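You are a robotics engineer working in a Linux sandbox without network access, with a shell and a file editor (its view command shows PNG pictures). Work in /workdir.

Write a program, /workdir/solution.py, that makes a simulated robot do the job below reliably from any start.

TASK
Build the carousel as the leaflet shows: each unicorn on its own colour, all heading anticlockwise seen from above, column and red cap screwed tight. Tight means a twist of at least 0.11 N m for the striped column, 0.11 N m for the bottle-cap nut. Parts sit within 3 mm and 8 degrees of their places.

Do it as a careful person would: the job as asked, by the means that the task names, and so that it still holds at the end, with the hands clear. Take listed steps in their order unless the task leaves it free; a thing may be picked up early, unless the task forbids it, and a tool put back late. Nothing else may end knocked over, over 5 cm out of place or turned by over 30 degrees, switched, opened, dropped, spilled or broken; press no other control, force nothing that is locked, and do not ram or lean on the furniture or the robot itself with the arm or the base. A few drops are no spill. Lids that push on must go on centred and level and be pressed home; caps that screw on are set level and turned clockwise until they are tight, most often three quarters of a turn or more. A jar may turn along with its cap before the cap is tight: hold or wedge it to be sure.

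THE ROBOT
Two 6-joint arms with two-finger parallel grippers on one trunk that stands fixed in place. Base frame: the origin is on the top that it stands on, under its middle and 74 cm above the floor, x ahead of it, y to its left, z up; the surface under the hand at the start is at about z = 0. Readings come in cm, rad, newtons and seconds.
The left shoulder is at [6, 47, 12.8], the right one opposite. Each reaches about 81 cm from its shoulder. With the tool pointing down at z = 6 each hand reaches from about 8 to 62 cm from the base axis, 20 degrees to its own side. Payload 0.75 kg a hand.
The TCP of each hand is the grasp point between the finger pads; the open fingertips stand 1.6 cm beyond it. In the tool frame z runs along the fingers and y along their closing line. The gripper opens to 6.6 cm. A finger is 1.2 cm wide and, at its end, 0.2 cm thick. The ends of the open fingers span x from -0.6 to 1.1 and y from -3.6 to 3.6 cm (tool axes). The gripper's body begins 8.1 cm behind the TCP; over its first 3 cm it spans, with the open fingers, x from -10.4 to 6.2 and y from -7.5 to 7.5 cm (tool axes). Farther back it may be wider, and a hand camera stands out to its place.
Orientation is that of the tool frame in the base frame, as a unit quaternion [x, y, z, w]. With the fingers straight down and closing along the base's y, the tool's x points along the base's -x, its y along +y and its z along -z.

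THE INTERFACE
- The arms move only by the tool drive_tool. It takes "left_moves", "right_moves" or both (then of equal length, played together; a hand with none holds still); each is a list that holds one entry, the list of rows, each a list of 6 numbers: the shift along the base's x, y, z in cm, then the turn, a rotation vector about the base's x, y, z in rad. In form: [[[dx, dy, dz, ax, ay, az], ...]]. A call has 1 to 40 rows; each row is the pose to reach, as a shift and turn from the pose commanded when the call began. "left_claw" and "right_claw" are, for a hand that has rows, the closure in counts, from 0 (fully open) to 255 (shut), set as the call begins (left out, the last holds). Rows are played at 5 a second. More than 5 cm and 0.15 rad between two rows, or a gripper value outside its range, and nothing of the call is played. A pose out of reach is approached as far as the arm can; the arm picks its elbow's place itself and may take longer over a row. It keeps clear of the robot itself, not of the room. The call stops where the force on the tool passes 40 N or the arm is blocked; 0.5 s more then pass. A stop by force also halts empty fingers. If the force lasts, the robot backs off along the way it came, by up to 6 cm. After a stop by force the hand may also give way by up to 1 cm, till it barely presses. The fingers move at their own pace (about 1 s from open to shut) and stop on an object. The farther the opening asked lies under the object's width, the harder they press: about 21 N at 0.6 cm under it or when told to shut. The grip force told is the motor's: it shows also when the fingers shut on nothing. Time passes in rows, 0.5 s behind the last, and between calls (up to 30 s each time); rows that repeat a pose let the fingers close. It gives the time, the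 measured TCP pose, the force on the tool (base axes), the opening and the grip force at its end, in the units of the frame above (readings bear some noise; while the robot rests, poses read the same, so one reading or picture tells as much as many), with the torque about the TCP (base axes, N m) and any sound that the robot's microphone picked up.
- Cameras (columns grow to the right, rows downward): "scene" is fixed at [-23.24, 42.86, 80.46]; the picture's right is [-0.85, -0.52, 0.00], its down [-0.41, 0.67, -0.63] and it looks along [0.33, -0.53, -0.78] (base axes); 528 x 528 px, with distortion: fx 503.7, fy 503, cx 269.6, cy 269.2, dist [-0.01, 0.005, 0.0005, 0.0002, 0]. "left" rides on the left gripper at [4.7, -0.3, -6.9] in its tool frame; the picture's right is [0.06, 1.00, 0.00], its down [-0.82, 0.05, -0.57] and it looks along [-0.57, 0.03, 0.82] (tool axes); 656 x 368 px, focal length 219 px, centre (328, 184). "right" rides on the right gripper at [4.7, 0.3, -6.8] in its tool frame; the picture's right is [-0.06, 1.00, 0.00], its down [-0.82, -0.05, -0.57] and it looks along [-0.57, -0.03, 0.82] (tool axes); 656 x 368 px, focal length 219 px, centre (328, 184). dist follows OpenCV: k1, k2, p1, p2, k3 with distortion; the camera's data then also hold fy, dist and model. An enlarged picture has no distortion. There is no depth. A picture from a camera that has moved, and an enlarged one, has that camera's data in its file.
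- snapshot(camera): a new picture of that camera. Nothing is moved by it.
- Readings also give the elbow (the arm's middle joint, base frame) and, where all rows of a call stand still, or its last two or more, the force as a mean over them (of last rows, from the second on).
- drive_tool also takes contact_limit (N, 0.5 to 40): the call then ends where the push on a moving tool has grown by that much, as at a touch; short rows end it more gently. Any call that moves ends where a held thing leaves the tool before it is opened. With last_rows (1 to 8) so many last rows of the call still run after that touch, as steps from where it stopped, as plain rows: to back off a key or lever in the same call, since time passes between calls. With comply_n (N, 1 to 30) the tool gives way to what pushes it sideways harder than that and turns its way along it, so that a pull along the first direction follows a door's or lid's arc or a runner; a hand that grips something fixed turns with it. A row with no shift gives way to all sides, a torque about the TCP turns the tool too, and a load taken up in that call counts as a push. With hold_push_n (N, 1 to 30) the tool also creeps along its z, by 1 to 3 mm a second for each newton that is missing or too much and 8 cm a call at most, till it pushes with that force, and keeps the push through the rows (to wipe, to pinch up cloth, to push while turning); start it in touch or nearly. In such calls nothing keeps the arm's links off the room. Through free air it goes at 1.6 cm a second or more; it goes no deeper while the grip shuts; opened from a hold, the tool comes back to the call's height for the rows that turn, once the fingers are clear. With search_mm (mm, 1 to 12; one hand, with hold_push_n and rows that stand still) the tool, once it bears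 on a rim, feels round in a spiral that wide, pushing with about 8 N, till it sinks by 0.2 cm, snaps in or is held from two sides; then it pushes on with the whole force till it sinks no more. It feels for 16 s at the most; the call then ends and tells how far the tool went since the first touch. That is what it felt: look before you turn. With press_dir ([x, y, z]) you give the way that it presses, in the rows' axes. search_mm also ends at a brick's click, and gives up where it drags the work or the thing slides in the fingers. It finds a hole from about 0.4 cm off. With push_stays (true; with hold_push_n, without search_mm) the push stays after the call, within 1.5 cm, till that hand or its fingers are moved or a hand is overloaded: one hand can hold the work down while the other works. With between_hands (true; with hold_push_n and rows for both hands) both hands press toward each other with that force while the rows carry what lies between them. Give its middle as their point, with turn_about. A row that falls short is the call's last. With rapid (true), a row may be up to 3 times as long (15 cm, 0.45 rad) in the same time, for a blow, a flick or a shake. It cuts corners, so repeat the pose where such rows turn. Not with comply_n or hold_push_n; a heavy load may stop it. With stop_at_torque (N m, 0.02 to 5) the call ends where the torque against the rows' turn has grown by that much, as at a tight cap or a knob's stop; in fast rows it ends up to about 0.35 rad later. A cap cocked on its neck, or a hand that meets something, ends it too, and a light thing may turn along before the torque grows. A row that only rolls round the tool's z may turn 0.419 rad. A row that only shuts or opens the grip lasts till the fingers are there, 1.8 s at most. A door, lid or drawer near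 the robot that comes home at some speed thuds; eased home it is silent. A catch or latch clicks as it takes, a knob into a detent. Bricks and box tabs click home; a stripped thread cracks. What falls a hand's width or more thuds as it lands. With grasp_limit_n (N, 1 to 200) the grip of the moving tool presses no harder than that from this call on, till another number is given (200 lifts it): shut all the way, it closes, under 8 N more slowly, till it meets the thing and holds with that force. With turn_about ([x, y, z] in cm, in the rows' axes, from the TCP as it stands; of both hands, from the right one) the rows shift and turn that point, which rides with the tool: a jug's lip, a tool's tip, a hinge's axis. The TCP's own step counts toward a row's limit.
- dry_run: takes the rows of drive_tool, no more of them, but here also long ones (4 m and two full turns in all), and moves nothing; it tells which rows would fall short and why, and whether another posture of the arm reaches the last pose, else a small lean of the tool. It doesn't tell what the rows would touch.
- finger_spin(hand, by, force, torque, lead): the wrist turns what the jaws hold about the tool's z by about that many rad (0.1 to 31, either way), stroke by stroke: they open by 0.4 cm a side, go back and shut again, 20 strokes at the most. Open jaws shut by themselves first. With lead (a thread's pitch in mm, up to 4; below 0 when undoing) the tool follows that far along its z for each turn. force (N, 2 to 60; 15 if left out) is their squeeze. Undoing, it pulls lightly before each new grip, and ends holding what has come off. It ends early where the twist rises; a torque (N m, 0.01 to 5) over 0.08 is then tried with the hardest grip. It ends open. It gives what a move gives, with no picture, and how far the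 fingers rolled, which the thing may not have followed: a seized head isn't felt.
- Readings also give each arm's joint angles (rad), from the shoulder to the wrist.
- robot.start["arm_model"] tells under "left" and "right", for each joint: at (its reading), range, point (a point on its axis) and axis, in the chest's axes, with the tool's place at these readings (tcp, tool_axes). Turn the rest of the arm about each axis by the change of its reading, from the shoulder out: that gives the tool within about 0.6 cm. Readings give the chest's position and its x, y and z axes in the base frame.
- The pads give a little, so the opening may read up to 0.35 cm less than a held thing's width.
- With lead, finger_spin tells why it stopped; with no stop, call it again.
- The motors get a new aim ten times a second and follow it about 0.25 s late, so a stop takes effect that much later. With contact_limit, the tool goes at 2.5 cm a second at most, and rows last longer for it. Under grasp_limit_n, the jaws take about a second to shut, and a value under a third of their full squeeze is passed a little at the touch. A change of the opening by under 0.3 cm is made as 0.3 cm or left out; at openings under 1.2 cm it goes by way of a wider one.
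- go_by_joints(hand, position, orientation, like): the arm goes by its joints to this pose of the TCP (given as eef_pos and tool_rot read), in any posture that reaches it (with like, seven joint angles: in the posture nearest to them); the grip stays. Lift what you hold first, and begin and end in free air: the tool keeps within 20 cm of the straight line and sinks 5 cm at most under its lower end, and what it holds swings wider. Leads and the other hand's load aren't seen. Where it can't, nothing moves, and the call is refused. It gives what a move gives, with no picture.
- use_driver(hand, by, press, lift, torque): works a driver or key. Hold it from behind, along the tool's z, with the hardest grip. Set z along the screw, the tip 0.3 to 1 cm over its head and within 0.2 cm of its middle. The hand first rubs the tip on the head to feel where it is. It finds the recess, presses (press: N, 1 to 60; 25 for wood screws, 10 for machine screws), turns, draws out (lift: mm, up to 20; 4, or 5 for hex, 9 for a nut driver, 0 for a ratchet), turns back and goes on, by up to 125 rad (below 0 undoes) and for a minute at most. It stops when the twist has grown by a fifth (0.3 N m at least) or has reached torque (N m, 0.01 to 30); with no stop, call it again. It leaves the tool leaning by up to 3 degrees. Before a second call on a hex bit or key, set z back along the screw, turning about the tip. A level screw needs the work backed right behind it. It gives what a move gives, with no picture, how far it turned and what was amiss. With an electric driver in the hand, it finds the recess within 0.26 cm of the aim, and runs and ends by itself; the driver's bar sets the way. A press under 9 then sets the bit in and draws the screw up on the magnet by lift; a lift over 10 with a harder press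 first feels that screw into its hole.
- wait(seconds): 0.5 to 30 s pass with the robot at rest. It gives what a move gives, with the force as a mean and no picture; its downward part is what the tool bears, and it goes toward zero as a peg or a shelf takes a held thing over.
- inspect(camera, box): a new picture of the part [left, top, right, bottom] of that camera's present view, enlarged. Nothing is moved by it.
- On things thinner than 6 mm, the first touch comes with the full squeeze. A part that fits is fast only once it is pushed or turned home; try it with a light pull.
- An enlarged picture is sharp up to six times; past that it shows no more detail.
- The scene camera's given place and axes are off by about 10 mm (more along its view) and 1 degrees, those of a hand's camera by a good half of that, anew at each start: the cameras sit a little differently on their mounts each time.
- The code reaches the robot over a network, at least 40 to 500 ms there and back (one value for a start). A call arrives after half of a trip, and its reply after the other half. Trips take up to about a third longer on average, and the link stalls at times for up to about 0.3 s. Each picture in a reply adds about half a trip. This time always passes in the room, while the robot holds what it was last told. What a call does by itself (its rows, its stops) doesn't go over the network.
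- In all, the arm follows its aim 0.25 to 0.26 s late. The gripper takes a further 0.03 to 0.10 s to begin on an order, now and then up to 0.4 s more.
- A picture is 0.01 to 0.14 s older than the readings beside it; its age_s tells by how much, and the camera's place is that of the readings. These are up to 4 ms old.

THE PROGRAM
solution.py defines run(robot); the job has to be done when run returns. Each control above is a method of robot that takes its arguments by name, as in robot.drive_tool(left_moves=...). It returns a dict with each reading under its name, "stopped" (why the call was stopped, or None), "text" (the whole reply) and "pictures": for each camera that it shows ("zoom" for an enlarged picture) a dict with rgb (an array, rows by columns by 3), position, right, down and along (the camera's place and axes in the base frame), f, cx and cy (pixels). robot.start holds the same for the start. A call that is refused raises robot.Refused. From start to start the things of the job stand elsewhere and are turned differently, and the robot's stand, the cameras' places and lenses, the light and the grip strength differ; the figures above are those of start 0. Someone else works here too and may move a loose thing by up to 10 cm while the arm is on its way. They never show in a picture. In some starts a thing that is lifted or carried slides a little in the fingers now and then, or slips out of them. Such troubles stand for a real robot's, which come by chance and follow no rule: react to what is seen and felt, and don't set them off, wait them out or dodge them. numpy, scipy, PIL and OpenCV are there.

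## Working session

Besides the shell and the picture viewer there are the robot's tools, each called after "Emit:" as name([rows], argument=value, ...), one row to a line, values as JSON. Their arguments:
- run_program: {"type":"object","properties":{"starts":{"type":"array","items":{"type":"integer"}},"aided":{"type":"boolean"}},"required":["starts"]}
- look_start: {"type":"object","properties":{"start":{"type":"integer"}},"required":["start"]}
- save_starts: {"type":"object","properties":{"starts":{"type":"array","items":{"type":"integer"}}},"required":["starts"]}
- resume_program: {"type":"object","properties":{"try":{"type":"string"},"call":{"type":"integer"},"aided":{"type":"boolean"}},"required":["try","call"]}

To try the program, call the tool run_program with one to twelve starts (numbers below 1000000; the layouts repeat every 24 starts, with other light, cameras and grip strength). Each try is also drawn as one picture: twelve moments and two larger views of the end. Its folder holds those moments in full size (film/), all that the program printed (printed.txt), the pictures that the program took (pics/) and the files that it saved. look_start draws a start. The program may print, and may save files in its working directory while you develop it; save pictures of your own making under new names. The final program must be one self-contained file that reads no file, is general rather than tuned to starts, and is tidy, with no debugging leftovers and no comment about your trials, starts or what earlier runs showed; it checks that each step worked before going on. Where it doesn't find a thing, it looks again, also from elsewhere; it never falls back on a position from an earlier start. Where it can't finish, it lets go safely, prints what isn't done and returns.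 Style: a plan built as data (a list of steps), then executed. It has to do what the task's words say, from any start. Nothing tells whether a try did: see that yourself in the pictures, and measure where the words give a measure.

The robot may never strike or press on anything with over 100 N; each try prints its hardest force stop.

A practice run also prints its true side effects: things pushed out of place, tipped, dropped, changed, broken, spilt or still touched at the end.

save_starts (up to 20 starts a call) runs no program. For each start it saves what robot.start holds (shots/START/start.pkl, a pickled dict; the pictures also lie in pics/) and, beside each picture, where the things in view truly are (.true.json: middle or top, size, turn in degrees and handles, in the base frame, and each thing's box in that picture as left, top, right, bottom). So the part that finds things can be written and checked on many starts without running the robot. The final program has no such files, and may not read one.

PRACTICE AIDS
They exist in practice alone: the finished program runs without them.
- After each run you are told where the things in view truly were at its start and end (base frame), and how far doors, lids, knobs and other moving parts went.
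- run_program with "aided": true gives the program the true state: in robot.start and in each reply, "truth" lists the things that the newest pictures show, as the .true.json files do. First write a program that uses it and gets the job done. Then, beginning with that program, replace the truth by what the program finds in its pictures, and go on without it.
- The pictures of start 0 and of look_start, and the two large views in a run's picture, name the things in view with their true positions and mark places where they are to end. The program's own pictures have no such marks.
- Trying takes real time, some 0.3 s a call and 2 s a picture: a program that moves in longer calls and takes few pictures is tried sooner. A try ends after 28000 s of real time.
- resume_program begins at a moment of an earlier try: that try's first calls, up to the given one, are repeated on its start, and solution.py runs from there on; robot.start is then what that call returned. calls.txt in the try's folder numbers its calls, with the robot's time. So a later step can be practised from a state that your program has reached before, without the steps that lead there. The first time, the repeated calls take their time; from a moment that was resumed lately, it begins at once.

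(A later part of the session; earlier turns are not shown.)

```bash
cd /workdir; ls runs | tail -15; wc -l s/*.py; cat runs/062_start128/log.txt | head -150
```

```text
059_start114
060_start110
061_start110
062_start120
062_start121
062_start122
062_start123
062_start124
062_start125
062_start126
062_start127
062_start128
062_start129
062_start130
062_start143
    96 s/a_geo.py
   250 s/b_vis.py
   342 s/c_parts.py
   371 s/d_arm.py
   199 s/dev.py
   262 s/e_cell.py
   549 s/f_job.py
    45 s/g_plan.py
     1 s/res.py
  2115 total
0 c0 == finding the base
12 c9 find_mount 0.99 [4.64, -0.88, -6.3] 
17 c12 find_base 6x[#0 sh 0.95 sup 70 d [-0.11, -0.66, -1.77] [2.3, -2.6, 0.0]]
19 c14 find_base 6x[#1 sh 0.91 sup 97 d [0.36, 0.34, 1.9] [-2.2, -1.2, 0.0]]
23 c16 find_base 6x[#2 sh 0.96 sup 98 d [-0.19, -0.54, -1.71] [-2.4, -0.1, -0.0]]
31 c19 find_base 6x[#3 sh 0.98 sup 98 d [0.57, -0.27, -0.04] [0.0, 0.0, 0.0]]
31 c19 adjust [8.5, 1.7, 1.9, 1.6]
36 c21 find_base 6x[#4 sh 0.99 sup 100 d [-0.26, -0.01, -1.55] [-0.1, -0.3, 0.0]]
43 c27 find_mount 0.48 [5.29, 0.03, -5.84] 
48 c30 find_base 6x[#5 sh 1.00 sup 91 d [0.08, 1.03, -2.61] [0.6, -3.6, 0.0]]
51 c32 find_base 6x[#6 sh 0.90 sup 99 d [0.72, 1.19, 0.76] [-0.2, 0.2, 0.0]]
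55 c34 find_base 6x[#7 sh 0.99 sup 101 d [-0.17, -0.02, 0.11] [-1.2, 0.7, -0.0]]
55 c34 adjust [8.8, 1.2, 1.3, 2.2, 1.8, 2.7, 1.8, 9.6]
59 c36 find_base 6x[#8 sh 0.99 sup 98 d [-0.12, 0.37, -0.1] [0.7, -1.5, 0.0]]
63 c38 find_base 6x[#9 sh 0.98 sup 98 d [0.29, -0.02, -1.2] [1.5, -0.2, 0.0]]
68 c40 find_base 6x[#10 sh 0.96 sup 94 d [-0.29, -0.14, -0.34] [1.4, 1.4, 0.0]]
79 c43 find_base 6x[#11 sh 0.99 sup 105 d [-0.02, 0.61, -1.49] [-1.0, 1.4, -0.0]]
79 c43 adjust [8.8, 1.3, 1.3, 2.2, 1.8, 6.2, 7.4, 11.5, 3.8, 14.9, 14.3, 15.6]
85 c45 find_base 6x[#12 sh 1.00 sup 101 d [0.55, -0.12, 1.57] [-0.3, -1.5, -0.0]]
88 c46 == finding the parts
138 c66 search deck 4 [0.3, 0.32] [-0.77, -28.73, 0.48] yaw -37.8 tilt [0.1, -3.1] 
152 c72 search deck 7 [0.25, 0.34] [1.71, -30.15, 0.36] yaw -39.1 tilt [0.6, 2.0] 
152 c72 search canopy 7 [0.4, 0.61] [25.75, -36.5, 0.21] yaw 0.0 tilt [2.1, -1.9] 
176 c79 search canopy 10 [0.25, 0.79] [25.68, -35.39, 0.15] yaw 0.0 tilt [0.2, -2.2] 
176 c79 search column 4 [0.63, 0.92] [23.69, 15.04, 0.33] yaw -0.0 tilt [-0.2, 0.3] 
176 c79 search pink unicorn 4 [0.58, 0.9] [9.15, 23.43, 0.45] yaw -88.6 tilt [-1.1, 0.4] 
176 c79 search yellow unicorn 4 [0.72, 0.91] [3.14, 23.19, 0.46] yaw -88.1 tilt [-1.2, 0.6] 
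176 c79 search green unicorn 4 [0.54, 0.65] [15.17, 23.66, 0.43] yaw -88.7 tilt [-0.8, 0.4] 
176 c79 search blue unicorn 4 [0.51, 0.77] [9.47, 14.31, 0.52] yaw -88.2 tilt [-1.2, 0.6] 
176 c79 search purple unicorn 4 [0.51, 0.64] [15.53, 14.51, 0.5] yaw -88.2 tilt [-1.4, 0.5] 
176 c79 search cap 4 [0.74, 0.76] [23.42, 28.51, 0.42] yaw -0.1 tilt [2.3, 8.6] 
176 c79 search spacer 4 [0.85, 0.92] [0.23, 12.57, 0.68] yaw -0.0 tilt [0.3, 0.7] 
176 c79 == spacer on the stud
176 c79 choose 4.1 left spacer
213 c82 refit spacer 29x[#27 sh 0.83 sup 79 d [0.57, 0.42, -0.11] [0.8, -0.5, 0.0]]
218 c85 settle n1 [-0.02, -0.05, 0.2] [-0.3, 0.1, 0.1]
218 c86 refit spacer 1x[#28 sh 0.83 sup 82 d [0.02, 0.01, -0.02] [-0.0, -0.0, -0.0]]
220 c87 settle n1 [0.02, -0.07, 0.06] [-0.2, -0.0, 0.1]
222 c88 take left spacer grip [0.39, -0.0, 2.01] [-0.0, 0.0, -1.0] F [0.1, -1.8, -0.5] M [-0.15, 0.08, -0.04] open 2.49
224 c90 check_load 1x[#29 sh 0.83 sup 58 d [0.02, 0.01, -0.01] [0.0, 0.0, -0.0]] part [0.92, 13.07, 5.25] yaw -0.3 tilt [-0.6, -0.6] 
232 c93 check_load 1x[#30 sh 0.81 sup 57 d [0.0, 0.0, -0.01] [-0.1, 0.1, 0.0]] part [17.78, -5.74, 9.57] yaw 75.1 tilt [-0.1, 0.5] 
234 c94 settle n1 [-0.09, 0.05, 0.09] [-0.2, -0.0, 0.2]
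239 c95 watch [10.7, -12.5, 14.3] [0.44, 0.42, -0.79]
239 c96 register True 1x[#31 sh 0.97 sup 62 d [0.02, 0.18, -0.05] [0.1, 0.0, 0.0]]
239 c97 register False 5x[#32 sh 0.22 sup 25 d [0.52, -0.25, 0.26] [0.0, 0.0, 0.0]]
239 c97 measure FAILED the carousel is not where it was 
239 c97 line_up FAILED the carousel is not where it was 
239 c97 insert FAILED the carousel is not where it was 
239 c97 PRINT Trouble: the carousel is not where it was.
239 c97 == recover
256 c105 search base 1 [0.88, 0.75] [18.0, -5.75, -0.02] yaw 0.0 tilt [-0.6, 0.0] 
262 c108 check_load 1x[#34 sh 0.80 sup 56 d [-0.0, 0.0, 0.0] [-0.1, -0.1, 0.0]] part [17.96, -5.59, 9.62] yaw 74.8 tilt [-0.8, 0.4] 
264 c109 settle n1 [0.01, -0.03, 0.21] [-0.2, -0.1, 0.2]
268 c110 watch [10.5, -13.2, 12.8] [0.52, 0.5, -0.69]
268 c111 register True 1x[#35 sh 0.87 sup 58 d [-0.07, 0.3, -0.05] [-0.1, 0.3, -0.0]]
268 c112 register False 5x[#36 sh 0.11 sup 13 d [-0.08, 0.12, 0.22] [-0.0, -0.0, -0.0]]
268 c112 measure FAILED the carousel is not where it was 
268 c112 line_up FAILED the carousel is not where it was 
268 c112 insert FAILED the carousel is not where it was 
268 c112 PRINT Trouble: the carousel is not where it was.
268 c112 == recover
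286 c120 search base 1 [0.88, 0.75] [17.97, -5.77, -0.03] yaw 0.0 tilt [-0.6, 0.1] 
293 c123 check_load 1x[#38 sh 0.87 sup 60 d [0.01, 0.0, -0.01] [-0.2, 0.1, 0.0]] part [17.89, -5.7, 9.76] yaw 45.1 tilt [-0.8, 0.6] 
294 c124 settle n1 [-0.06, 0.12, -0.15] [0.1, -0.0, 0.1]
300 c125 watch [8.9, -11.0, 12.8] [0.63, 0.35, -0.7]
300 c126 register True 1x[#39 sh 0.98 sup 59 d [0.04, 0.29, -0.04] [0.3, 0.4, 0.0]]
300 c127 register False 5x[#40 sh 0.23 sup 27 d [0.42, -0.24, 0.37] [0.1, 0.0, 0.0]]
300 c127 measure FAILED the carousel is not where it was 
300 c127 line_up FAILED the carousel is not where it was 
300 c127 insert FAILED the carousel is not where it was 
300 c127 PRINT Trouble: the carousel is not where it was.
300 c127 == recover
320 c135 search base 1 [0.88, 0.75] [17.97, -5.74, -0.0] yaw 0.0 tilt [-0.6, 0.1] 
326 c138 check_load 1x[#42 sh 0.85 sup 58 d [0.0, 0.0, -0.01] [-0.0, -0.0, 0.0]] part [17.71, -5.71, 9.74] yaw 30.0 tilt [-0.9, 0.5] 
328 c139 settle n1 [-0.11, 0.06, 0.23] [-0.3, 0.1, 0.2]
334 c140 watch [8.8, -11.0, 12.9] [0.63, 0.34, -0.7]
334 c141 register True 1x[#43 sh 0.88 sup 58 d [0.11, 0.29, -0.07] [-0.0, 0.5, -0.0]]
334 c142 register False 5x[#44 sh 0.26 sup 30 d [0.34, -0.25, 0.35] [0.2, 0.1, 0.0]]
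334 c142 measure FAILED the carousel is not where it was 
334 c142 line_up FAILED the carousel is not where it was 
334 c142 insert FAILED the carousel is not where it was 
334 c142 PRINT Trouble: the carousel is not where it was.
334 c142 == recover
354 c150 search base 1 [0.88, 0.75] [17.99, -5.77, -0.0] yaw 0.0 tilt [-0.7, 0.1] 
360 c153 check_load 1x[#46 sh 0.86 sup 59 d [0.0, 0.0, -0.0] [-0.0, 0.0, -0.0]] part [17.93, -5.69, 9.62] yaw 30.1 tilt [-0.7, 0.4] 
362 c154 settle n1 [0.03, -0.05, 0.6] [-0.4, -0.2, 0.0]
367 c155 watch [6.0, -12.5, 15.8] [0.54, 0.29, -0.79]
367 c156 register True 1x[#47 sh 0.92 sup 61 d [0.1, 0.29, -0.09] [0.1, 0.4, -0.0]]
367 c157 register True 3x[#48 sh 0.84 sup 95 d [0.89, -0.38, 0.14] [-0.7, -0.6, -0.0]]
367 c157 measure 1x[#47,48 sh 0.89 sup 75 d [0.06, -0.03, -0.08] [0.5, 0.9, -0.0]] off [-0.02, -0.37, 6.4] [0.1, -0.3, 30.1]
371 c159 settle n2 [0.01, -0.04, -0.1] [-0.0, 0.0, 0.0]
371 c160 register True 1x[#49 sh 0.99 sup 63 d [0.03, 0.02, 0.01] [0.0, 0.1, -0.0]]
371 c161 register True 3x[#50 sh 0.85 sup 93 d [0.95, -0.37, 0.14] [-0.7, -0.5, -0.0]]
371 c161 measure 1x[#49,50 sh 0.87 sup 75 d [-0.01, 0.01, 0.02] [-0.2, -0.1, 0.0]] off [-0.01, -0.08, 5.04] [-0.3, -0.2, 30.0]
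373 c162 settle n1 [-0.03, 0.04, -0.01] [0.1, 0.2, -0.0]
373 c162 line_up 
376 c163 press_to True to 3.37 at 3.94 F [2.0, -5.5, 0.7] M [0.26, 0.02, -0.02] open 2.46
379 c164 press_to False to -0.10 at 0.33 F [-1.0, 13.5, -3.8] M [-0.31, -0.07, -0.03] open 2.46
379 c164 press_to True to -0.40 at 0.33 F [-1.0, 13.5, -3.8] M [-0.31, -0.07, -0.03] open 2.46
379 c164 gets_home True off [0.06, 0.02, 0.33] [-0.3, -0.1, 29.9]
379 c164 insert [0.06, 0.02, 0.33] [-0.3, -0.1, 29.9] F [-1.0, 13.5, -3.8] M [-0.31, -0.07, -0.03] open 2.46
390 c168 watch [14.5, -18.0, 11.7] [0.16, 0.55, -0.82]
390 c169 register True 1x[#51 sh 0.74 sup 76 d [0.6, 0.39, 0.22] [-0.6, -1.1, -0.0]]
390 c169 fit_seated 0.81 [0.01, 0.02, 0.01] [-0.2, -0.1, -0.0]
390 c169 check_seat spacer 1x[#51 sh 0.81 sup 51 d [0.01, 0.02, 0.01] [-0.2, -0.1, -0.0]] [18.64, -5.06, 3.17] yaw 30.0 tilt [-1.3, 0.7]  base 
390 c169 == deck on the spacer
390 c170 choose 4.1 right deck
394 c172 refit deck 10x[#52 sh 0.92 sup 394 d [-0.73, 0.5, -0.2] [2.5, -0.8, 0.8]]
400 c175 settle n1 [-0.05, 0.12, 0.19] [0.3, 0.4, 0.1]
400 c176 refit deck 1x[#53 sh 0.90 sup 326 d [0.01, 0.22, -0.01] [-0.1, -0.1, -0.3]]
401 c177 STOPPED right ['pick', 'take', 'settle', 'play', 'command'] stopped in row 5 (right hand): the force on the tool passed its limit at 62 N (the readings are from after the stop); the commanded pose is now the measured one F [1.8, 4.6, 9.4] M [0.02, 0.45, -0.05] open 4.35 []
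402 c178 settle n2 [-0.03, -0.02, 1.29] [0.8, 0.3, 0.3]
402 c178 take FAILED the right hand met something 
402 c178 PRINT Trouble: the right hand met something.
402 c178 == recover
411 c184 search base 1 [0.88, 0.75] [18.05, -5.88, -0.02] yaw 0.0 tilt [-0.7, 0.1] 
415 c186 search deck 1 [0.93, 0.71] [0.86, -29.39, 0.17] yaw -37.7 tilt [-0.4, -0.7] 
415 c187 choose 4.1 right deck
418 c189 refit deck 4x[#56 sh 0.92 sup 364 d [-0.62, 0.68, 0.03] [0.3, 0.2, -0.8]]
423 c192 settle n1 [-0.02, 0.11, 0.14] [0.3, 0.2, 0.0]
423 c193 refit deck 1x[#57 sh 0.87 sup 319 d [-0.0, 0.17, -0.07] [0.1, -0.1, -0.1]]
425 c194 STOPPED right ['pick', 'take', 'settle', 'play', 'command'] stopped in row 5 (right hand): the force on the tool passed its limit at 48 N (the readings are from after the stop); the commanded pose is now the measured one F [2.7, 3.0, 5.9] M [0.03, 0.42, 0.03] open 4.38 []
426 c195 settle n2 [-0.03, 0.18, 1.32] [0.6, 0.2, 0.4]
426 c195 take FAILED the right hand met something 
426 c195 PRINT Trouble: the right hand met something.
426 c195 == recover
435 c201 search base 1 [0.87, 0.75] [17.99, -5.8, -0.02] yaw 0.0 tilt [-0.6, 0.1] 
438 c203 search deck 1 [0.93, 0.71] [0.83, -29.39, 0.2] yaw -37.8 tilt [-0.3, -0.7] 
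438 c204 choose 4.1 right deck
442 c206 refit deck 5x[#60 sh 0.94 sup 408 d [-0.22, 0.83, 0.02] [0.8, 0.6, -0.8]]
447 c209 settle n1 [-0.02, 0.15, 0.17] [0.3, 0.2, 0.1]
447 c210 refit deck 1x[#61 sh 0.96 sup 341 d [-0.04, 0.13, -0.05] [0.0, -0.1, -0.1]]
449 c211 STOPPED right ['pick', 'take', 'settle', 'play', 'command'] stopped in row 5 (right hand): the force on the tool passed its limit at 48 N (the readings are from after the stop); the commanded pose is now the measured one F [1.5, 2.0, 6.5] M [-0.17, 0.33, 0.0] open 4.41 []
450 c212 settle n2 [0.09, 0.06, 1.32] [0.6, 0.2, 0.1]
450 c212 take FAILED the right hand met something 
450 c212 PRINT Trouble: the right hand met something.
450 c212 == recover
459 c218 search base 1 [0.87, 0.75] [17.98, -5.84, -0.02] yaw 0.0 tilt [-0.6, 0.1] 
462 c220 search deck 1 [0.93, 0.71] [0.84, -29.31, 0.21] yaw -37.8 tilt [-0.3, -0.7] 
462 c221 choose 4.0 right deck
466 c223 refit deck 11x[#64 sh 0.94 sup 404 d [-0.55, 0.28, 0.02] [1.0, 1.2, -0.6]]
472 c226 settle n1 [-0.06, 0.11, 0.11] [0.4, 0.1, -0.1]
472 c227 refit deck 1x[#65 sh 0.92 sup 322 d [0.02, 0.16, -0.06] [-0.1, -0.1, -0.2]]
474 c228 STOPPED right ['pick', 'take', 'settle', 'play', 'command'] stopped in row 5 (right hand): the force on the tool passed its limit at 57 N (the readings are from after the stop); the commanded pose is now the measured one F [1.8, -0.1, 4.0] M [-0.11, 0.26, -0.09] open 4.41 []
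475 c229 settle n2 [-0.05, -0.1, 1.31] [0.5, 0.2, -0.1]
475 c229 take FAILED the right hand met something 
475 c229 PRINT Trouble: the right hand met something.
475 c229 == recover
485 c235 search base 1 [0.88, 0.75] [18.01, -5.79, -0.01] yaw 0.0 tilt [-0.7, 0.0] 
488 c237 search deck 1 [0.93, 0.71] [0.81, -29.32, 0.21] yaw -37.9 tilt [-0.2, -0.7] 
```

```bash
cd /workdir; cat s/d_arm.py
```

```text
# ---------------------------------------------------------------- the arms

JOINTS = [0, 1, 3, 4, 5, 6]
OPEN = 6.6
ROLL = 2.8  # how far the wrist turns either way
STIFFNESS = 20000  # of the big joints, in N cm for each radian
LEAD = .125 / (2 * np.pi)  # the threads' way for each radian


def finger_outline(opening):
    """The edges of both fingers that the hand's camera sees, in the tool frame."""
    edges = []
    for sign in (-1, 1):
        near, far, root, back, heel = (np.array([x, sign * (y + opening / 2), z]) for x, y, z in (
            (.99, -.005, 1.61), (.031, -.018, 1.594), (-1.549, .426, -2.7), (.989, .193, 1.61), (1.557, 1.432, -1.2)))
        edges += [line(.9 * near + .1 * far, .1 * near + .9 * far, 14, (0, -sign, 0), 'black', 'lit', darker=1),
                  line(.97 * far + .03 * root, root, 40, (0, -sign, 0), 'black', 'lit', darker=1),
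                  line(.97 * back + .03 * heel, heel, 40, (1, 0, 0), 'black', 'lit', darker=1)]
    return edges


def cover_fingers(view, opening):
    """Masks the fingers in a view from their own hand, given in the tool frame."""
    corners = np.array([(.99, 0, 1.61), (.03, 0, 1.59), (-2.7, .75, -5.8), (-2.7, 20, -5.8), (1.8, 40, -2.3),
                        (1.8, 1.9, -2.3), (.99, .19, 1.61)]) + [0, opening / 2, 0]
    for sign in (-1, 1):
        uv = np.round(view.project(corners * [1, sign, 1])).clip(-30000, 30000).astype(np.int32)
        cv2.fillPoly(view.covered, [uv], 1)
        cv2.polylines(view.covered, [uv], True, 1, 5)


# The hand's convex pieces, each between two rectangles (x, x, y, y, z): finger, its root, rail, camera, motor, wrist.
HAND = np.array([((0, 1, 0, .2, TIP), (-2.7, 2.8, 0, 3.2, -6)), ((-2.7, 2.8, 0, 3.2, -6), (-2.7, 2.8, 0, 3.2, -8)),
                 ((-2.7, 2.7, -7.5, 7.5, -8.1), (-3.5, 3.5, -7.5, 7.5, -12)),
                 ((3.2, 6.2, -2.2, 2.2, -6.5), (3.2, 6.5, -2.2, 2.2, -11)),
                 ((-10.4, -3.5, -2.5, 2.5, -9), (-10.4, -3.5, -2.5, 2.5, -15)),
                 ((-3.5, 3.5, -3.5, 3.5, -12), (-3.5, 3.5, -3.5, 3.5, -23))])


def hand_pieces(opening):
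    """Points that fill each piece of the hand."""
    pieces = [np.array([(x, y, z) for x0, x1, y0, y1, z in np.linspace(*piece, 4)
                        for x in (x0, (x0 + x1) / 2, x1) for y in (y0, (y0 + y1) / 2, y1)]) for piece in HAND]
    return [(piece + [0, opening / 2, 0]) * [1, sign, 1] for piece in pieces[:2] for sign in (-1, 1)] + pieces[2:]


def hand_distance(X, opening):
    """How far points, given in the tool frame, lie from the hand."""
    x, y, z = X[:, 0], np.abs(X[:, 1]) - opening / 2 * (np.arange(len(HAND)) < 2)[:, None], X[:, 2]
    front, back = HAND.transpose(1, 2, 0)[..., None]
    x0, x1, y0, y1, z0 = front + (back - front) * ramp(z, front[4], back[4])
    return np.sqrt(((x - x.clip(x0, x1)) ** 2 + (y - y.clip(y0, y1)) ** 2 + (z - z0) ** 2).min(0))


class Arm:
    """One arm with its camera. Its poses are the true ones, as far as the flaws of its joints are known."""

    def __init__(self, robot, readings, side):
        self.robot, self.readings, self.side = robot, readings, side
        model = robot.start['arm_model'][side]
        chest = pose(readings['chest position'], np.transpose(readings['chest axes']))
        self.zero, self.limits = np.array(model['at'])[JOINTS], np.array(model['range'])[JOINTS]
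        self.limits[3:5] = [-1.9, 1.9], [.3, self.limits[4, 1]]
        self.pivots = moved(chest, model['point'])[JOINTS]
        self.axes = unit(np.array(model['axis'])[JOINTS] @ chest[:3, :3].T)
        self.home = chest @ pose(model['tcp'], Rotation.from_matrix(np.transpose(model['tool_axes'])).as_matrix())
        self.shoulder = self.pivots[1]
        self.flaws = np.zeros(12)  # each joint's offset, then its sag under load
        self.lens = View(robot.start['pictures'][side]).moved(inv(self.chain(self.q)[0]))  # in the tool frame
        self.sign = np.sign(self.shoulder[1])
        self.clockwise = np.sign(self.axes[5] @ self.home[:3, 2])  # the sense of the last joint
        self.tint = np.ones(3, np.float32)  # the camera's colour cast
        self.aim, self.trim = self.q, np.zeros(6)  # the joints' command, and how far off it they were found to rest
        self.cleared = {}  # what the robot has told about poses near its shoulder
        self.load, self.grip = None, None  # the part in the hand, and its pose in the tool frame

    def reading(self, name):
        return np.array(self.readings[f'{self.side}_{name}'])

    def call(self, control, **arguments):
        try:
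            reply = getattr(self.robot, control)(**arguments)
        except self.robot.Refused as refusal:
            raise Trouble(f'the {self.side} arm refused: {refusal}') from None
        self.readings.update({key: value for key, value in reply.items() if key != 'pictures'})
        if self.load:
            self.load.T = self.tool @ self.grip
        return reply

    def chain(self, q):
        """The tool's pose and Jacobian of a flawless arm."""
        T, pivots, axes = np.eye(4), np.zeros((6, 3)), np.zeros((6, 3))
        for i in range(6):
            pivots[i], axes[i] = moved(T, self.pivots[i]), T[:3, :3] @ self.axes[i]
            R = cv2.Rodrigues(axes[i] * (q[i] - self.zero[i]))[0]
            T = pose(pivots[i] - R @ pivots[i], R) @ T
        T = T @ self.home
        return T, np.r_[np.cross(axes, T[:3, 3] - pivots).T, axes.T]

    def bend(self, q):
        """By how much the joints stand off their readings."""
        T, J = self.chain(q)
        load = J.T @ np.r_[-UP, np.cross(T[:3, :3] @ [-1, 0, -12], -UP)] / 40
        return self.flaws[:6] + self.flaws[6:] * load

    def tool_at(self, q):
        return self.chain(q + self.bend(q))[0]

    @property
    def q(self):
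        q = self.reading('joint angles')[JOINTS]
        T, J = self.chain(q)
        return q + np.linalg.lstsq(J[:3], self.reading('eef_pos') - T[:3, 3], rcond=.05)[0]

    @property
    def tool(self):
        return self.tool_at(self.q)

    @property
    def opening(self):
        return float(self.reading('opening'))

    def holds(self, part):
        return max(.35 * part.width, part.width - .45) < self.opening < part.width + .25

    def solve(self, T, near=None):
        """The joint readings that put the tool at T, or None if it is out of reach."""
        wrist = moved(T, [0, 0, -norm(self.home[:3, 3] - self.pivots[4])]) - self.shoulder
        if norm(wrist) > norm(self.pivots[2] - self.shoulder) + norm(self.pivots[4] - self.pivots[2]) - .4:
            return None
        if near is None:
            was = self.pivots[4] - self.shoulder
            swing = wrap(np.arctan2(wrist[1], wrist[0]) - np.arctan2(was[1], was[0])) * self.axes[0, 2]
            q = np.array([self.zero[0] + swing, norm(wrist) / 30 - 1.5, 3.6 - norm(wrist) / 22, 0, 1.5, 0])
            q[5] = rotvec(inv(self.chain(q)[0]) @ T)[2] * self.clockwise
        else:
            q = near + self.bend(near)
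        weights = np.repeat([1, 20], 3)
        for _ in range(40):
            there, J = self.chain(q)
            miss, J = gap_to(there, T) * weights, J * weights[:, None]
            if norm(miss) < .003:
                q = q - self.bend(q - self.bend(q))
                q = wrap(q) if near is None else q
                within, spare = q.clip(self.limits[:, 0] + .03, self.limits[:, 1] - .03), 0 if near is None else .06
                return within if (np.abs(within - q) <= [0, 0, 0, 0, 0, spare]).all() else None
            step = np.linalg.solve(J.T @ J + .3 * np.eye(6), J.T @ miss)
            q += step * min(1, .4 / np.abs(step).max())
        return None

    def ease(self, q):
        """A mark for a posture: 0 for a comfortable one, less for one that is stretched or twisted."""
        return -float(3 * ramp(q[2], .7, .2) + ramp(abs(q[3]), .5, 1.8) + 2 * ramp(q[4], .7, .3) + ramp(q[4], 1.9, 2.2)
                      + ramp(abs(q[5]), .5, 3) + ramp(abs(q[5]), 2.8, 3))

    def clears_itself(self, T):
        """Whether the hand gets down to T without meeting the robot's own body."""
        key, q = T.round(1).tobytes(), self.solve(T)
        if key not in self.cleared and q[2] > 2.2:
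            poses = [self.chain(p)[0] for p in np.linspace(self.aim, self.solve(raised(T, 7), q), 12)]
            rows = [gap_to(poses[0], there).tolist() for there in poses[1:] + [raised(self.chain(q)[0], -.7)]]
            self.cleared[key] = f'{len(rows)} (' not in self.call('dry_run', **{f'{self.side}_moves': [rows]})['text']
        return self.cleared.get(key, True)

    def straight(self, q, T, pace=1.):
        """Joint readings along the straight way from q to T, or None."""
        start, path = self.tool_at(q), []
        gap = gap_to(start, T)
        n = int(max(norm(gap[:3]) / pace, norm(gap[3:]) / .1)) + 1
        for i in range(n):
            q = self.solve(between(start, T, (i + 1) / n), q)
            if q is None:
                return None
            path.append(q)
        return path

    def rows(self, a, b):
        """How many rows the way by the joints from a to b takes at full pace."""
        poses = [self.chain(q)[0] for q in np.linspace(a, b, 9)]
        gaps = np.array([gap_to(A, B) for A, B in zip(poses, poses[1:])])
        return int(8 * max(norm(gaps[:, :3]).max() / 3.5, norm(gaps[:, 3:]).max() / .115)) + 1

    def droop(self, q):
        """By how much the joints rest off their command, and the half width of their friction."""
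        sag = np.array([0, .0155 + .016 * q[1], .0065, 0, 0, 0])
        return sag + self.trim, np.array([.003, .006 + .6 * sag[1], .007, .003, .005, .004])

    def anchor(self):
        """Gives the arm a known command that leaves it where it is."""
        self.trim *= 0
        aim = self.q - self.droop(self.q)[0]
        T = self.chain(aim)[0]
        with suppress(Trouble):
            self.call('go_by_joints', hand=self.side, position=T[:3, 3].tolist(),
                      orientation=Rotation.from_matrix(T[:3, :3]).as_quat().tolist(),
                      like=self.reading('joint angles').tolist())
            self.aim = aim

    def steps(self, a, b):
        """The joint commands that lead from a to b in rows of a length that is allowed."""
        gap = gap_to(self.chain(a)[0], self.chain(b)[0])
        rows = abs(b[5] - a[5]) / .4 if (a[:5] == b[:5]).all() else max(norm(gap[:3]) / 4.7, norm(gap[3:]) / .145)
        return np.linspace(a, b, int(rows) + 2)[1:]

    def command(self, aims, opening=None, **options):
        """Plays a list of joint commands. Tells why it was stopped, if it was."""
        if opening is not None:
            options[f'{self.side}_claw'] = int(round(255 * (1 - min(opening, OPEN) / OPEN)))
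        aims = [aim for a, b in zip([self.aim, *aims], aims) for aim in self.steps(a, b)]
        for first in range(0, len(aims), 24):
            start, batch = self.chain(self.aim)[0], aims[first:first + 24]
            rows = [gap_to(start, self.chain(aim)[0]).tolist() for aim in batch]
            stopped = self.call('drive_tool', **{f'{self.side}_moves': [rows]}, **options)['stopped']
            self.aim = batch[-1]
            if stopped:
                self.aim = self.q
                self.anchor()
            if self.load and not self.holds(self.load):
                raise Trouble(f'the {self.load.name} slipped out of the {self.side} hand')
            if stopped:
                return stopped

    def play(self, path, **options):
        """Moves along a list of joint readings, with the joints' sag and friction made up for."""
        path = [self.q, *path, path[-1]]
        steps = np.diff(path[:-1], axis=0)
        aims = []
        for q, step in zip(path, [steps[0], *steps, steps[-1]]):
            sag, friction = self.droop(q)
            aims.append(q - sag + .9 * friction * np.clip(step / (.2 * np.abs(step[:5]).max() + .0003), -1, 1))
        return self.command(aims + [path[-1] - sag], **options)

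    def way_to(self, *poses, pace=1.):
        path = [self.q]
        for T in poses:
            leg = self.straight(path[-1], T, pace)
            if leg is None:
                raise Trouble(f'the {self.side} hand cannot reach that far')
            path += leg
        return path[1:]

    def slide(self, T, pace=1., **options):
        return self.play(self.way_to(T, pace=pace), **options)

    def settle(self, T, within=.12, rise=1.):
        """Comes down to T through free air, again and again until it rests near enough."""
        path = self.way_to(T)
        for _ in range(5):
            if self.play(path):
                raise Trouble(f'the {self.side} hand met something')
            self.trim = np.clip(self.trim + .7 * (self.q - path[-1]), -.02, .02)
            miss = norm(gap_to(self.tool, T) * [1, 1, .5, 5, 5, 2])
            if miss < within:
                break
            if miss > .8:
                self.anchor()
            top = self.straight(path[-1], raised(T, rise), 2) or path
            aside = np.maximum(.012 - np.abs(top[-1] - path[-1]), 0) * np.sign(self.q - path[-1])
            path = [path[-1] + share * (top[-1] - path[-1] + aside) for share in (.5, 1, .75, .5, .25, 0)]
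        if norm(gap_to(self.tool, T)[:3]) > .7:
            raise Trouble(f'the {self.side} hand does not get to its place')

    def set_opening(self, opening):
        if abs(opening - self.opening) > .1:
            self.command([self.aim] * (5 if abs(opening - self.opening) > 2.5 else 3), opening)

    def wind_back(self):
        """Turns the last joint alone anticlockwise, as far as it goes."""
        self.command([np.r_[self.aim[:5], -self.clockwise * ROLL]])

    def circling(self, axis, turns, push):
        """Leans down with push (N), and gives the commands that then turn the hand clockwise about an upright axis."""
        path, start = [self.q], self.tool
        for turn in turns:
            path.append(self.solve(pose(axis - turn * LEAD * UP, -turn * UP) @ pose(-axis) @ start, path[-1]))
            if path[-1] is None:
                raise Trouble(f'the {self.side} hand cannot turn that far')
        self.trim *= 0
        aims = np.array(path) - self.droop(path[0])[0] - push * self.chain(path[0])[1][2] / STIFFNESS
        self.command(list(np.linspace(self.aim, aims[0], 4)[1:]))
        return list(aims[2:])

    def relax(self):
        self.command([self.q - self.droop(self.q)[0]] * 2)

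    def spin(self, axis, push):
        """Turns as far as the wrist goes. Tells whether the twist rose before that."""
        angle = max(ROLL - self.clockwise * self.q[5], .1)
        aims = self.circling(axis, np.linspace(0, angle, int(angle / .14) + 2), push)
        stopped = self.command(aims, stop_at_torque=.1)
        self.relax()
        return bool(stopped)

    def wring(self, axis, push, wanted):
        """Turns on in small steps until the wrist bears the twist wanted. Gives the most that it bore twice running."""
        twists = [0]
        for aim in self.circling(axis, np.arange(0, 1.2, .05), push):
            self.command([aim] * 2)
            twists.append(-self.reading('wrist_torque') @ self.tool[:3, 2])
            if min(twists[-2:]) > wanted:
                break
        self.relax()
        return np.minimum(twists[1:], twists[:-1]).max()

    def aimed(self, point, yaw, elevation, distance, off=20):
        """The tool pose from which the camera looks down at a point, off degrees beside the fingers' direction."""
        T, slope = hand_pose((0, 0, 0), yaw, 90 - elevation - off), np.radians(elevation)
        eye = point - distance * (bearing(yaw) * np.cos(slope) - UP * np.sin(slope))
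        return shifted(T, eye - moved(T, self.lens.T[:3, 3]))

    def heading(self, point):
        """The yaw of the way from the shoulder to a point."""
        return np.degrees(np.arctan2(point[1] - self.shoulder[1], point[0] - self.shoulder[0]))

    def body(self):
        """Points on the hand and the forearm."""
        tool = self.tool
        forearm = np.linspace(moved(tool, [0, 0, -20]), self.reading('elbow'), 10)
        return np.concatenate([moved(tool, piece) for piece in hand_pieces(self.opening)]
                              + [forearm + 3 * way for way in np.r_[np.eye(3), -np.eye(3)]])

    def picture(self, box=None):
        """A picture whose camera pose is given in the tool frame, as mounted by design."""
        if box is None:
            view = View(self.call('snapshot', camera=self.side)['pictures'][self.side])
        else:
            view = View(self.call('inspect', camera=self.side, box=[int(round(b)) for b in box])['pictures']['zoom'])
        return view.moved(inv(self.chain(self.q)[0]))

    def find_mount(self):
        """Works out from the fingers' outlines how the camera really sits on the hand."""
        self.set_opening(OPEN)
        self.lens = self.picture()
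        middle = self.lens.project([0, 0, 0])
        shots = [(self.lens, self.opening)]
        for opening in (4.5, 2.5):
            self.set_opening(opening)
            shots.append((self.picture(np.r_[middle - [131, 74], middle + [131, 74]]), self.opening))
        fits = [Fit([self.lens], lambda eye: finger_outline(shots[0][1]), pose((x, y, z)), (.5, .01))
                for x in (-.7, 0, .7) for y in (-.7, 0, .7) for z in (-.4, .4)]
        best = max(fits, key=lambda fit: fit.support)
        x = np.r_[best.T[:3, 3], rotvec(best.T)]
        for reach in (4, 2):
            finds = [find_edges(view, finger_outline(opening), pose(x[:3], x[3:]), reach)[0] for view, opening in shots]

            def misses(x):
                return np.concatenate([x / np.repeat([.45, .01], 3)] + [
                    ((uv - view.project(moved(pose(x[:3], x[3:]), X))) * normal).sum(1) / .4
                    for (view, _), (X, uv, normal, _) in zip(shots, finds)])
            x = least_squares(misses, x, loss='soft_l1').x
        self.lens = self.lens.moved(inv(pose(x[:3], x[3:])))
        cover_fingers(self.lens, OPEN)
        return best.share

    def look(self, at=None):
        """A view in the base frame with the fingers masked, enlarged to the points given."""
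        tool, box = self.tool, None
        if at is not None:
            size = np.array(self.lens.covered.shape[::-1])
            uv = self.lens.project(moved(inv(tool), at)).clip(0, size)
            span = np.maximum(uv.max(0) - uv.min(0), size / 5)
            span = size * (span / size).max()
            corner = ((uv.max(0) + uv.min(0) - span) / 2).clip(0, size - span)
            box = np.r_[corner, corner + span] if span[0] < .9 * size[0] else None
        view = self.picture(box)
        view.T, view.image = self.lens.T, view.image / self.tint
        cover_fingers(view, self.opening)
        view.arm, view.q = self, self.q
        return view.moved(tool)
```

```bash
cd /workdir; cat s/e_cell.py; grep -h find_mount runs/05[578]_*/log.txt runs/062_*/log.txt | awk '{print $4}' | sort -n | tr '\n' ' '
```

```text
# ---------------------------------------------------------------- the table and the ways about it

BOARD = .6  # the top of the boards that the parts lie on

# How the left hand looks at the base: turn from its heading, elevation and distance. The right one mirrors that.
BASE_VIEWS = [(0, 60, 28), (0, 45, 38), (50, 58, 24), (0, 82, 21), (-55, 60, 24), (-130, 88, 24), (110, 80, 26),
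              (0, 55, 26)]
# How it looks over its side of the table: at x and y, toward which yaw and from which elevation.
TABLE_VIEWS = [(12, 22, -90, 68), (10, 25, -175, 60), (12, 26, 90, 75), (18, 24, -5, 60)]


class Cell:
    """Both arms, and what is known of the parts on the table."""

    def __init__(self, robot):
        readings = dict(robot.start)
        self.arms = [Arm(robot, readings, side) for side in ('left', 'right')]
        self.base, self.deck, self.canopy, self.column = Base(), Deck(), Canopy(), Column()
        self.unicorns, self.cap, self.spacer = [Unicorn(colour) for colour in COLOURS], Cap(), Spacer()
        self.parts = [self.base, self.deck, self.canopy, self.column, *self.unicorns, self.cap, self.spacer]
        self.fixtures = [Trunk()]
        self.fixtures[0].T = pose()
        self.built = [self.base]

    def other(self, arm):
        return self.arms[arm is self.arms[0]]

    def known(self, *but):
        return [part for part in self.parts + self.fixtures if part.T is not None and part not in but]

    def gauge(self, arm, opening, skip=(), moving=True):
        """A function that tells how far the hand keeps from all else at a tool pose.

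        For a hand that is moving, its load, the table and the other arm count as well."""
        load = arm.load if moving else None
        cloud = [moved(part.T, part.skin) for part in self.known(load, *skip)] + [self.other(arm).body()] * moving
        own = hand_pieces(opening) + ([moved(arm.grip, load.skin)] if load else [])
        cloud, own = np.concatenate(cloud), np.concatenate(own)
        ground = BOARD + (12.4 if self.column.T is None else 1.5) if moving else -9

        def room(T):
            near, X = moved(inv(T), cloud[norm(cloud - moved(T, [0, 0, -7])) < 20]), moved(T, own)
            leaflet = np.maximum(30 + X[:, 2] / 3 - X[:, 0], X[:, 2] - 27.5).min()
            gaps = [4, X[:, 2].min() - ground, leaflet if leaflet > 1 else np.exp((leaflet - 1) / 6)]
            if len(near):
                gaps.append(hand_distance(near, opening).min())
                gaps += [load.distance(moved(inv(arm.grip), near)).min()] if load else []
            return min(gaps)
        return room

    def rest_pose(self, arm):
        return hand_pose((19, 28 * arm.sign, 24), -70 * arm.sign)

    def way(self, arm, goal, room):
        """Joint readings along a short way to the goal that keeps clear of everything, or None."""
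        start = arm.q
        ends = [(end[:3, 3], room(end)) for end in (arm.tool_at(start), arm.tool_at(goal))]

        @cache
        def sweep(a, b):
            """The least share of the wanted gap that the hand keeps from a to b, and its path, slow where narrow."""
            worst, path, done, rows, gap = 1, [], 0, arm.rows(a, b), room(arm.tool_at(np.array(a)))
            while done < rows and worst > .3 and norm(np.subtract(b, a)) > .01:
                done = min(done + np.clip(gap / 2.5, .35, 1), rows)
                path.append(a + np.subtract(b, a) * done / rows)
                there = arm.tool_at(path[-1])
                gap, wanted = room(there), min(2.5, *(.8 * had + .2 * norm(there[:3, 3] - end) for end, had in ends))
                worst = min(worst, (gap + .01) / (max(wanted, 0) + .01))
            return worst, path

        def around(q, *distances):
            """Postures above and beside this one, each after the cost of going there."""
            steps = [far * way for far in distances for way in (UP, *unit(ring(6) + .6 * UP))[:7 if far else 1]]
            return [(2 * norm(step) - step[2], tuple(p)) for step in steps
                    for p in [arm.solve(shifted(arm.tool_at(q), step), q)] if p is not None]

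        best, way, first, last = .3, None, around(start, 0, 2, 4, 8, 13), around(goal, 0, 2, 4, 8, 13)
        vias = [(0, []), (15, [tuple(arm.solve(self.rest_pose(arm)))])]
        vias += [(cost + 8, [q]) for cost, q in around((start + goal) / 2, 10)]
        for _, stops in sorted((a + b + c, [tuple(start), p, *via, q, tuple(goal)])
                               for a, p in first for b, q in last for c, via in vias):
            legs = list(zip(stops, stops[1:]))
            if best < 1 and all(sweep(*leg)[0] > best for leg in legs[-1:] + legs):
                best, way = min(sweep(*leg)[0] for leg in legs), [q for leg in legs for q in sweep(*leg)[1]] or [goal]
        return way

    def travel(self, arm, T, opening=None):
        """Takes the hand to T through free air."""
        goal = arm.solve(T)
        way = None if goal is None else self.way(arm, goal, self.gauge(arm, opening or arm.opening))
        if way is None:
            raise Trouble(f'there is no free way for the {arm.side} hand')
        arm.trim *= 0
        if arm.play(way, opening=opening) or norm(gap_to(arm.tool, T)[:3]) > 3.5:
            raise Trouble(f'the {arm.side} hand was held up on its way')

    def rest(self, arm):
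        if norm(gap_to(arm.tool, self.rest_pose(arm))) > 3:
            self.travel(arm, self.rest_pose(arm))

    def free(self, arm, poses, gap=1.5):
        """Those of the tool poses that the hand can take."""
        room = self.gauge(arm, OPEN)
        return (T for T in poses if room(T) > gap and arm.solve(T) is not None)

    # ------------------------------------------------------------ seeing

    def look(self, arm, at=None):
        """A view with the other hand masked as well."""
        view, other = arm.look(at), self.other(arm)
        for piece in hand_pieces(other.opening):
            view.cover(moved(other.tool, piece))
        return view

    def outline(self, parts, T):
        """The outline of these parts in the frame T, without what other parts hide, as a function of the eye."""
        bodies = [(part, inv(T) @ part.T) for part in self.known()]

        def outline(eye):
            edges = []
            for part, local in bodies:
                if part in parts:
                    own = merged([edge.moved(local) for edge in part.outline(moved(inv(local), eye))])
                    X = np.concatenate([edge.X for edge in own])
                    hidden = np.any([other.hides(moved(inv(L), X), moved(inv(L), eye), .04)
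                                     for other, L in bodies if other is not part], axis=0)
                    for edge, gone in zip(own, np.split(hidden, np.cumsum([len(edge.X) for edge in own]))):
                        edge.shown &= ~gone
                    edges += own
            return edges
        return outline

    def put(self, part, T):
        """Notes a part's new pose. What is built moves as one."""
        if part in self.built and part.T is not None:
            move = T @ inv(part.T)
            for other in self.built:
                other.T = move @ other.T
        part.T = T

    def search(self, views, part, low, high):
        """The best pose of a part between two corners of the table, and how well the views bear it out."""
        built = part in self.built
        others = [other for other in self.known(part, *self.built * built) if other.broad]
        best, was, level = (0, 0, None), part.T, part.level if built else BOARD - .1
        for score, guess in candidates(views, part, (*low, level), (*high, level), others):
            self.put(part, guess)
            outline = self.outline([part], guess)
            near = [view for view in views if view.sees(view.project(part.frame(0))).mean() > .4]
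            if near and score > .5 * best[1]:
                starts = [guess @ yawed(turn) for turn in ((0, -12, 12, 180) if len(part.turns) > 1 else (0,))]
                starts += [shifted(guess, way) for way in ring(6) * max(part.size / 16, .6)]
                T = best_fit(near, outline, starts, (.7, part.slack), .7, .6).T
                fits = [Fit([view], outline, T, (.2, .02), .3) for view in near]
                share = sum(fit.support for fit in fits) / (sum(fit.sought for fit in fits) + 10)
                best = max(best, (share, score, T), key=lambda found: found[0] ** 2 * found[1])
        self.put(part, was)
        return best

    def find_again(self, arm, part):
        """Looks for a part around where it was, from more and more sides."""
        views, middle = [], np.r_[part.place[:2], max(3, part.level * (part in self.built))]
        for turn, elevation in ((0, 62), (60, 60), (-60, 60), (180, 80)):
            views += self.views_of(arm, middle, 12 + part.size / 2, [(arm.heading(middle) + turn, elevation, 32)])
            share, _, T = self.search(views, part, middle[:2] - 12, middle[:2] + 12)
            if share > .5:
                return self.put(part, T)
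        raise Trouble(f'the {part.name} is nowhere to be seen')

    def locate(self, arm):
        """Finds the carousel, which may have been pushed or turned."""
        self.find_again(arm, [part for part in self.built if part.broad][-1])

    def find_base(self, view):
        """The fit of the base in a view whose pose may be well off, or None."""
        guesses = [T for _, T in candidates([view], self.base, (8, -16, 0), (32, 16, 0), most=2)]
        fits = [Fit([view], self.base.outline, shifted(T, way), (2, (.08, .08, .001)), 1.5)
                for T in guesses for way in (0 * UP, 1.5 * UP, -1.5 * UP)]
        return max((fit for fit in fits if fit.share > .6), key=lambda fit: fit.merit, default=None)

    def calibrate(self, _):
        """Finds the base, and each arm's flaws from how the base's look changes with the posture."""
        sightings = []
        for arm in self.arms:
            arm.anchor()
            self.rest(arm)
        for arm in self.arms:
            arm.find_mount()
            arm.set_opening(OPEN)
            for turn, elevation, distance in BASE_VIEWS:
                middle = 2 * UP + (self.base.place if sightings else [19, 0, 0])
                yaw = arm.heading(middle) + arm.sign * turn
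                for T in self.free(arm, [arm.aimed(middle, yaw, elevation, distance + more) for more in (0, 4, 8)]):
                    self.travel(arm, T)
                    view = self.look(arm, self.base.frame(3) if sightings else None)
                    arm.tint *= view.balance(middle + rings(60, (9.3, -2), (10, -2)))
                    fit = self.find_base(view)
                    if fit:
                        sightings.append((arm, view.q, inv(arm.tool_at(view.q)) @ fit.T))
                        self.adjust(sightings)
                    break
            self.rest(arm)
            if sum(seen[0] is arm for seen in sightings) < 4:
                raise Trouble(f'the {arm.side} camera does not make out the base')

    def adjust(self, sightings):
        """Sets the flaws with which all sightings show one base flat on the table. Gives how far off each one is."""
        def misses(x):
            for arm, flaws in zip(self.arms, x[:24].reshape(2, 12)):
                arm.flaws = flaws
            seen = [arm.tool_at(q) @ T for arm, q, T in sightings]
            offs = [np.r_[(T[:3, 3] - [*x[24:], 0]) / .1, T[:2, 2] / .005] for T in seen]
            return np.concatenate(offs + [x[:24] / .03])
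        arm, q, T = sightings[-1]
        x = least_squares(misses, np.r_[self.arms[0].flaws, self.arms[1].flaws, moved(arm.tool_at(q), T[:3, 3])[:2]],
                          x_scale=np.repeat([.03, 1], [24, 2]), ftol=1e-3, loss='soft_l1', f_scale=1.5).x
        self.base.T = pose([*x[24:], 0])
        return norm(misses(x)[:-24].reshape(-1, 5))

    def views_of(self, arm, middle, radius, ways):
        """Views of a level patch from these directions: yaw, elevation and distance."""
        views = []
        for yaw, elevation, distance in ways:
            poses = [arm.aimed(middle, yaw, elevation + steeper, distance + more, 20)
                     for more in (0, 4, 8) for steeper in (0, 12)]
            for T in self.free(arm, poses):
                self.travel(arm, T)
                views.append(self.look(arm, middle + ring(8) * radius))
                break
        return views

    def bare_spot(self, arm, part, avoid):
        """A pose for the part on the bare table, near where it is and far from other parts."""
        places = np.array([(x, y * arm.sign, 0) for x in range(10, 33, 2) for y in range(10, 41, 2)], float)
        radius, score = norm(part.skin[:, :2]).max(), np.zeros(len(places))
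        ways = [(arm.heading(places.mean(0)) + turn, 70, 33) for turn in (0, 60)]
        for view in self.views_of(arm, (22, 25 * arm.sign, 3), 18, ways):
            uv = view.project(places[:, None] + rings(12, (radius / 2, 0), (radius + 1.5, 0)))
            score = np.maximum(score, (view.paint('grey')[view.pixels(uv)] * view.sees(uv)).mean(1))
        gaps = np.min([other.distance(moved(inv(other.T), places + UP)) for other in self.known(part)], axis=0) - radius
        marks = np.minimum(gaps, 5) + np.minimum(norm(places - avoid.place), 14) - norm(places - part.place) / 4
        return [pose(places[k]) for k in np.argsort(-marks) if score[k] > .9 and gaps[k] > 2]

    def survey(self, parts):
        """Finds the loose parts."""
        sides = []
        for arm in self.arms:
            sides.append([view for x, y, yaw, elevation in TABLE_VIEWS
                          for view in self.views_of(arm, (x, y * arm.sign, 3), 18, [(yaw * arm.sign, elevation, 33)])])
            self.rest(arm)
        for part in parts:
            found = [(*self.search(views, part, (-8, 24 * arm.sign - 20), (40, 24 * arm.sign + 20)), arm, views)
                     for arm, views in zip(self.arms, sides)]
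            share, score, part.T, arm, views = max(found, key=lambda f: f[0] ** 2 * f[1])
            if share < .4 and part.T is not None:
                ways = [(arm.heading(part.place) + turn, 55, 24) for turn in (-70, 0, 70)]
                views += self.views_of(arm, part.place + 2.5 * UP, 8, ways)
                share, score, part.T = self.search(views, part, part.place[:2] - 10, part.place[:2] + 10)
            if share < .2:
                raise Trouble(f'the {part.name} is nowhere to be seen')
0.48 0.94 0.95 0.96 0.96 0.96 0.96 0.96 0.97 0.97 0.97 0.97 0.98 0.98 0.98 0.98 0.98 0.98 0.98 0.99 0.99 0.99 0.99 0.99 0.99 0.99 0.99 0.99 0.99 0.99 0.99 0.99 0.99 0.99 0.99 0.99 0.99 0.99 0.99 0.99 0.99 0.99 0.99 0.99 1.00 1.00 1.00 1.00 1.00 1.00 1.00 1.00 1.00 1.00 1.00 1.00 1.00 1.00 1.00 1.00 1.00 1.00 1.00 1.00 1.00 1.00 1.00 1.00 1.00 1.00 1.00 1.00 1.00 1.00 1.00 1.00 1.00 1.00 1.00 1.00 1.00 1.00 1.00 1.00 1.00 1.00 1.00 1.00 1.00 1.00 1.00 1.00 1.00 1.00 1.00 1.00 
```

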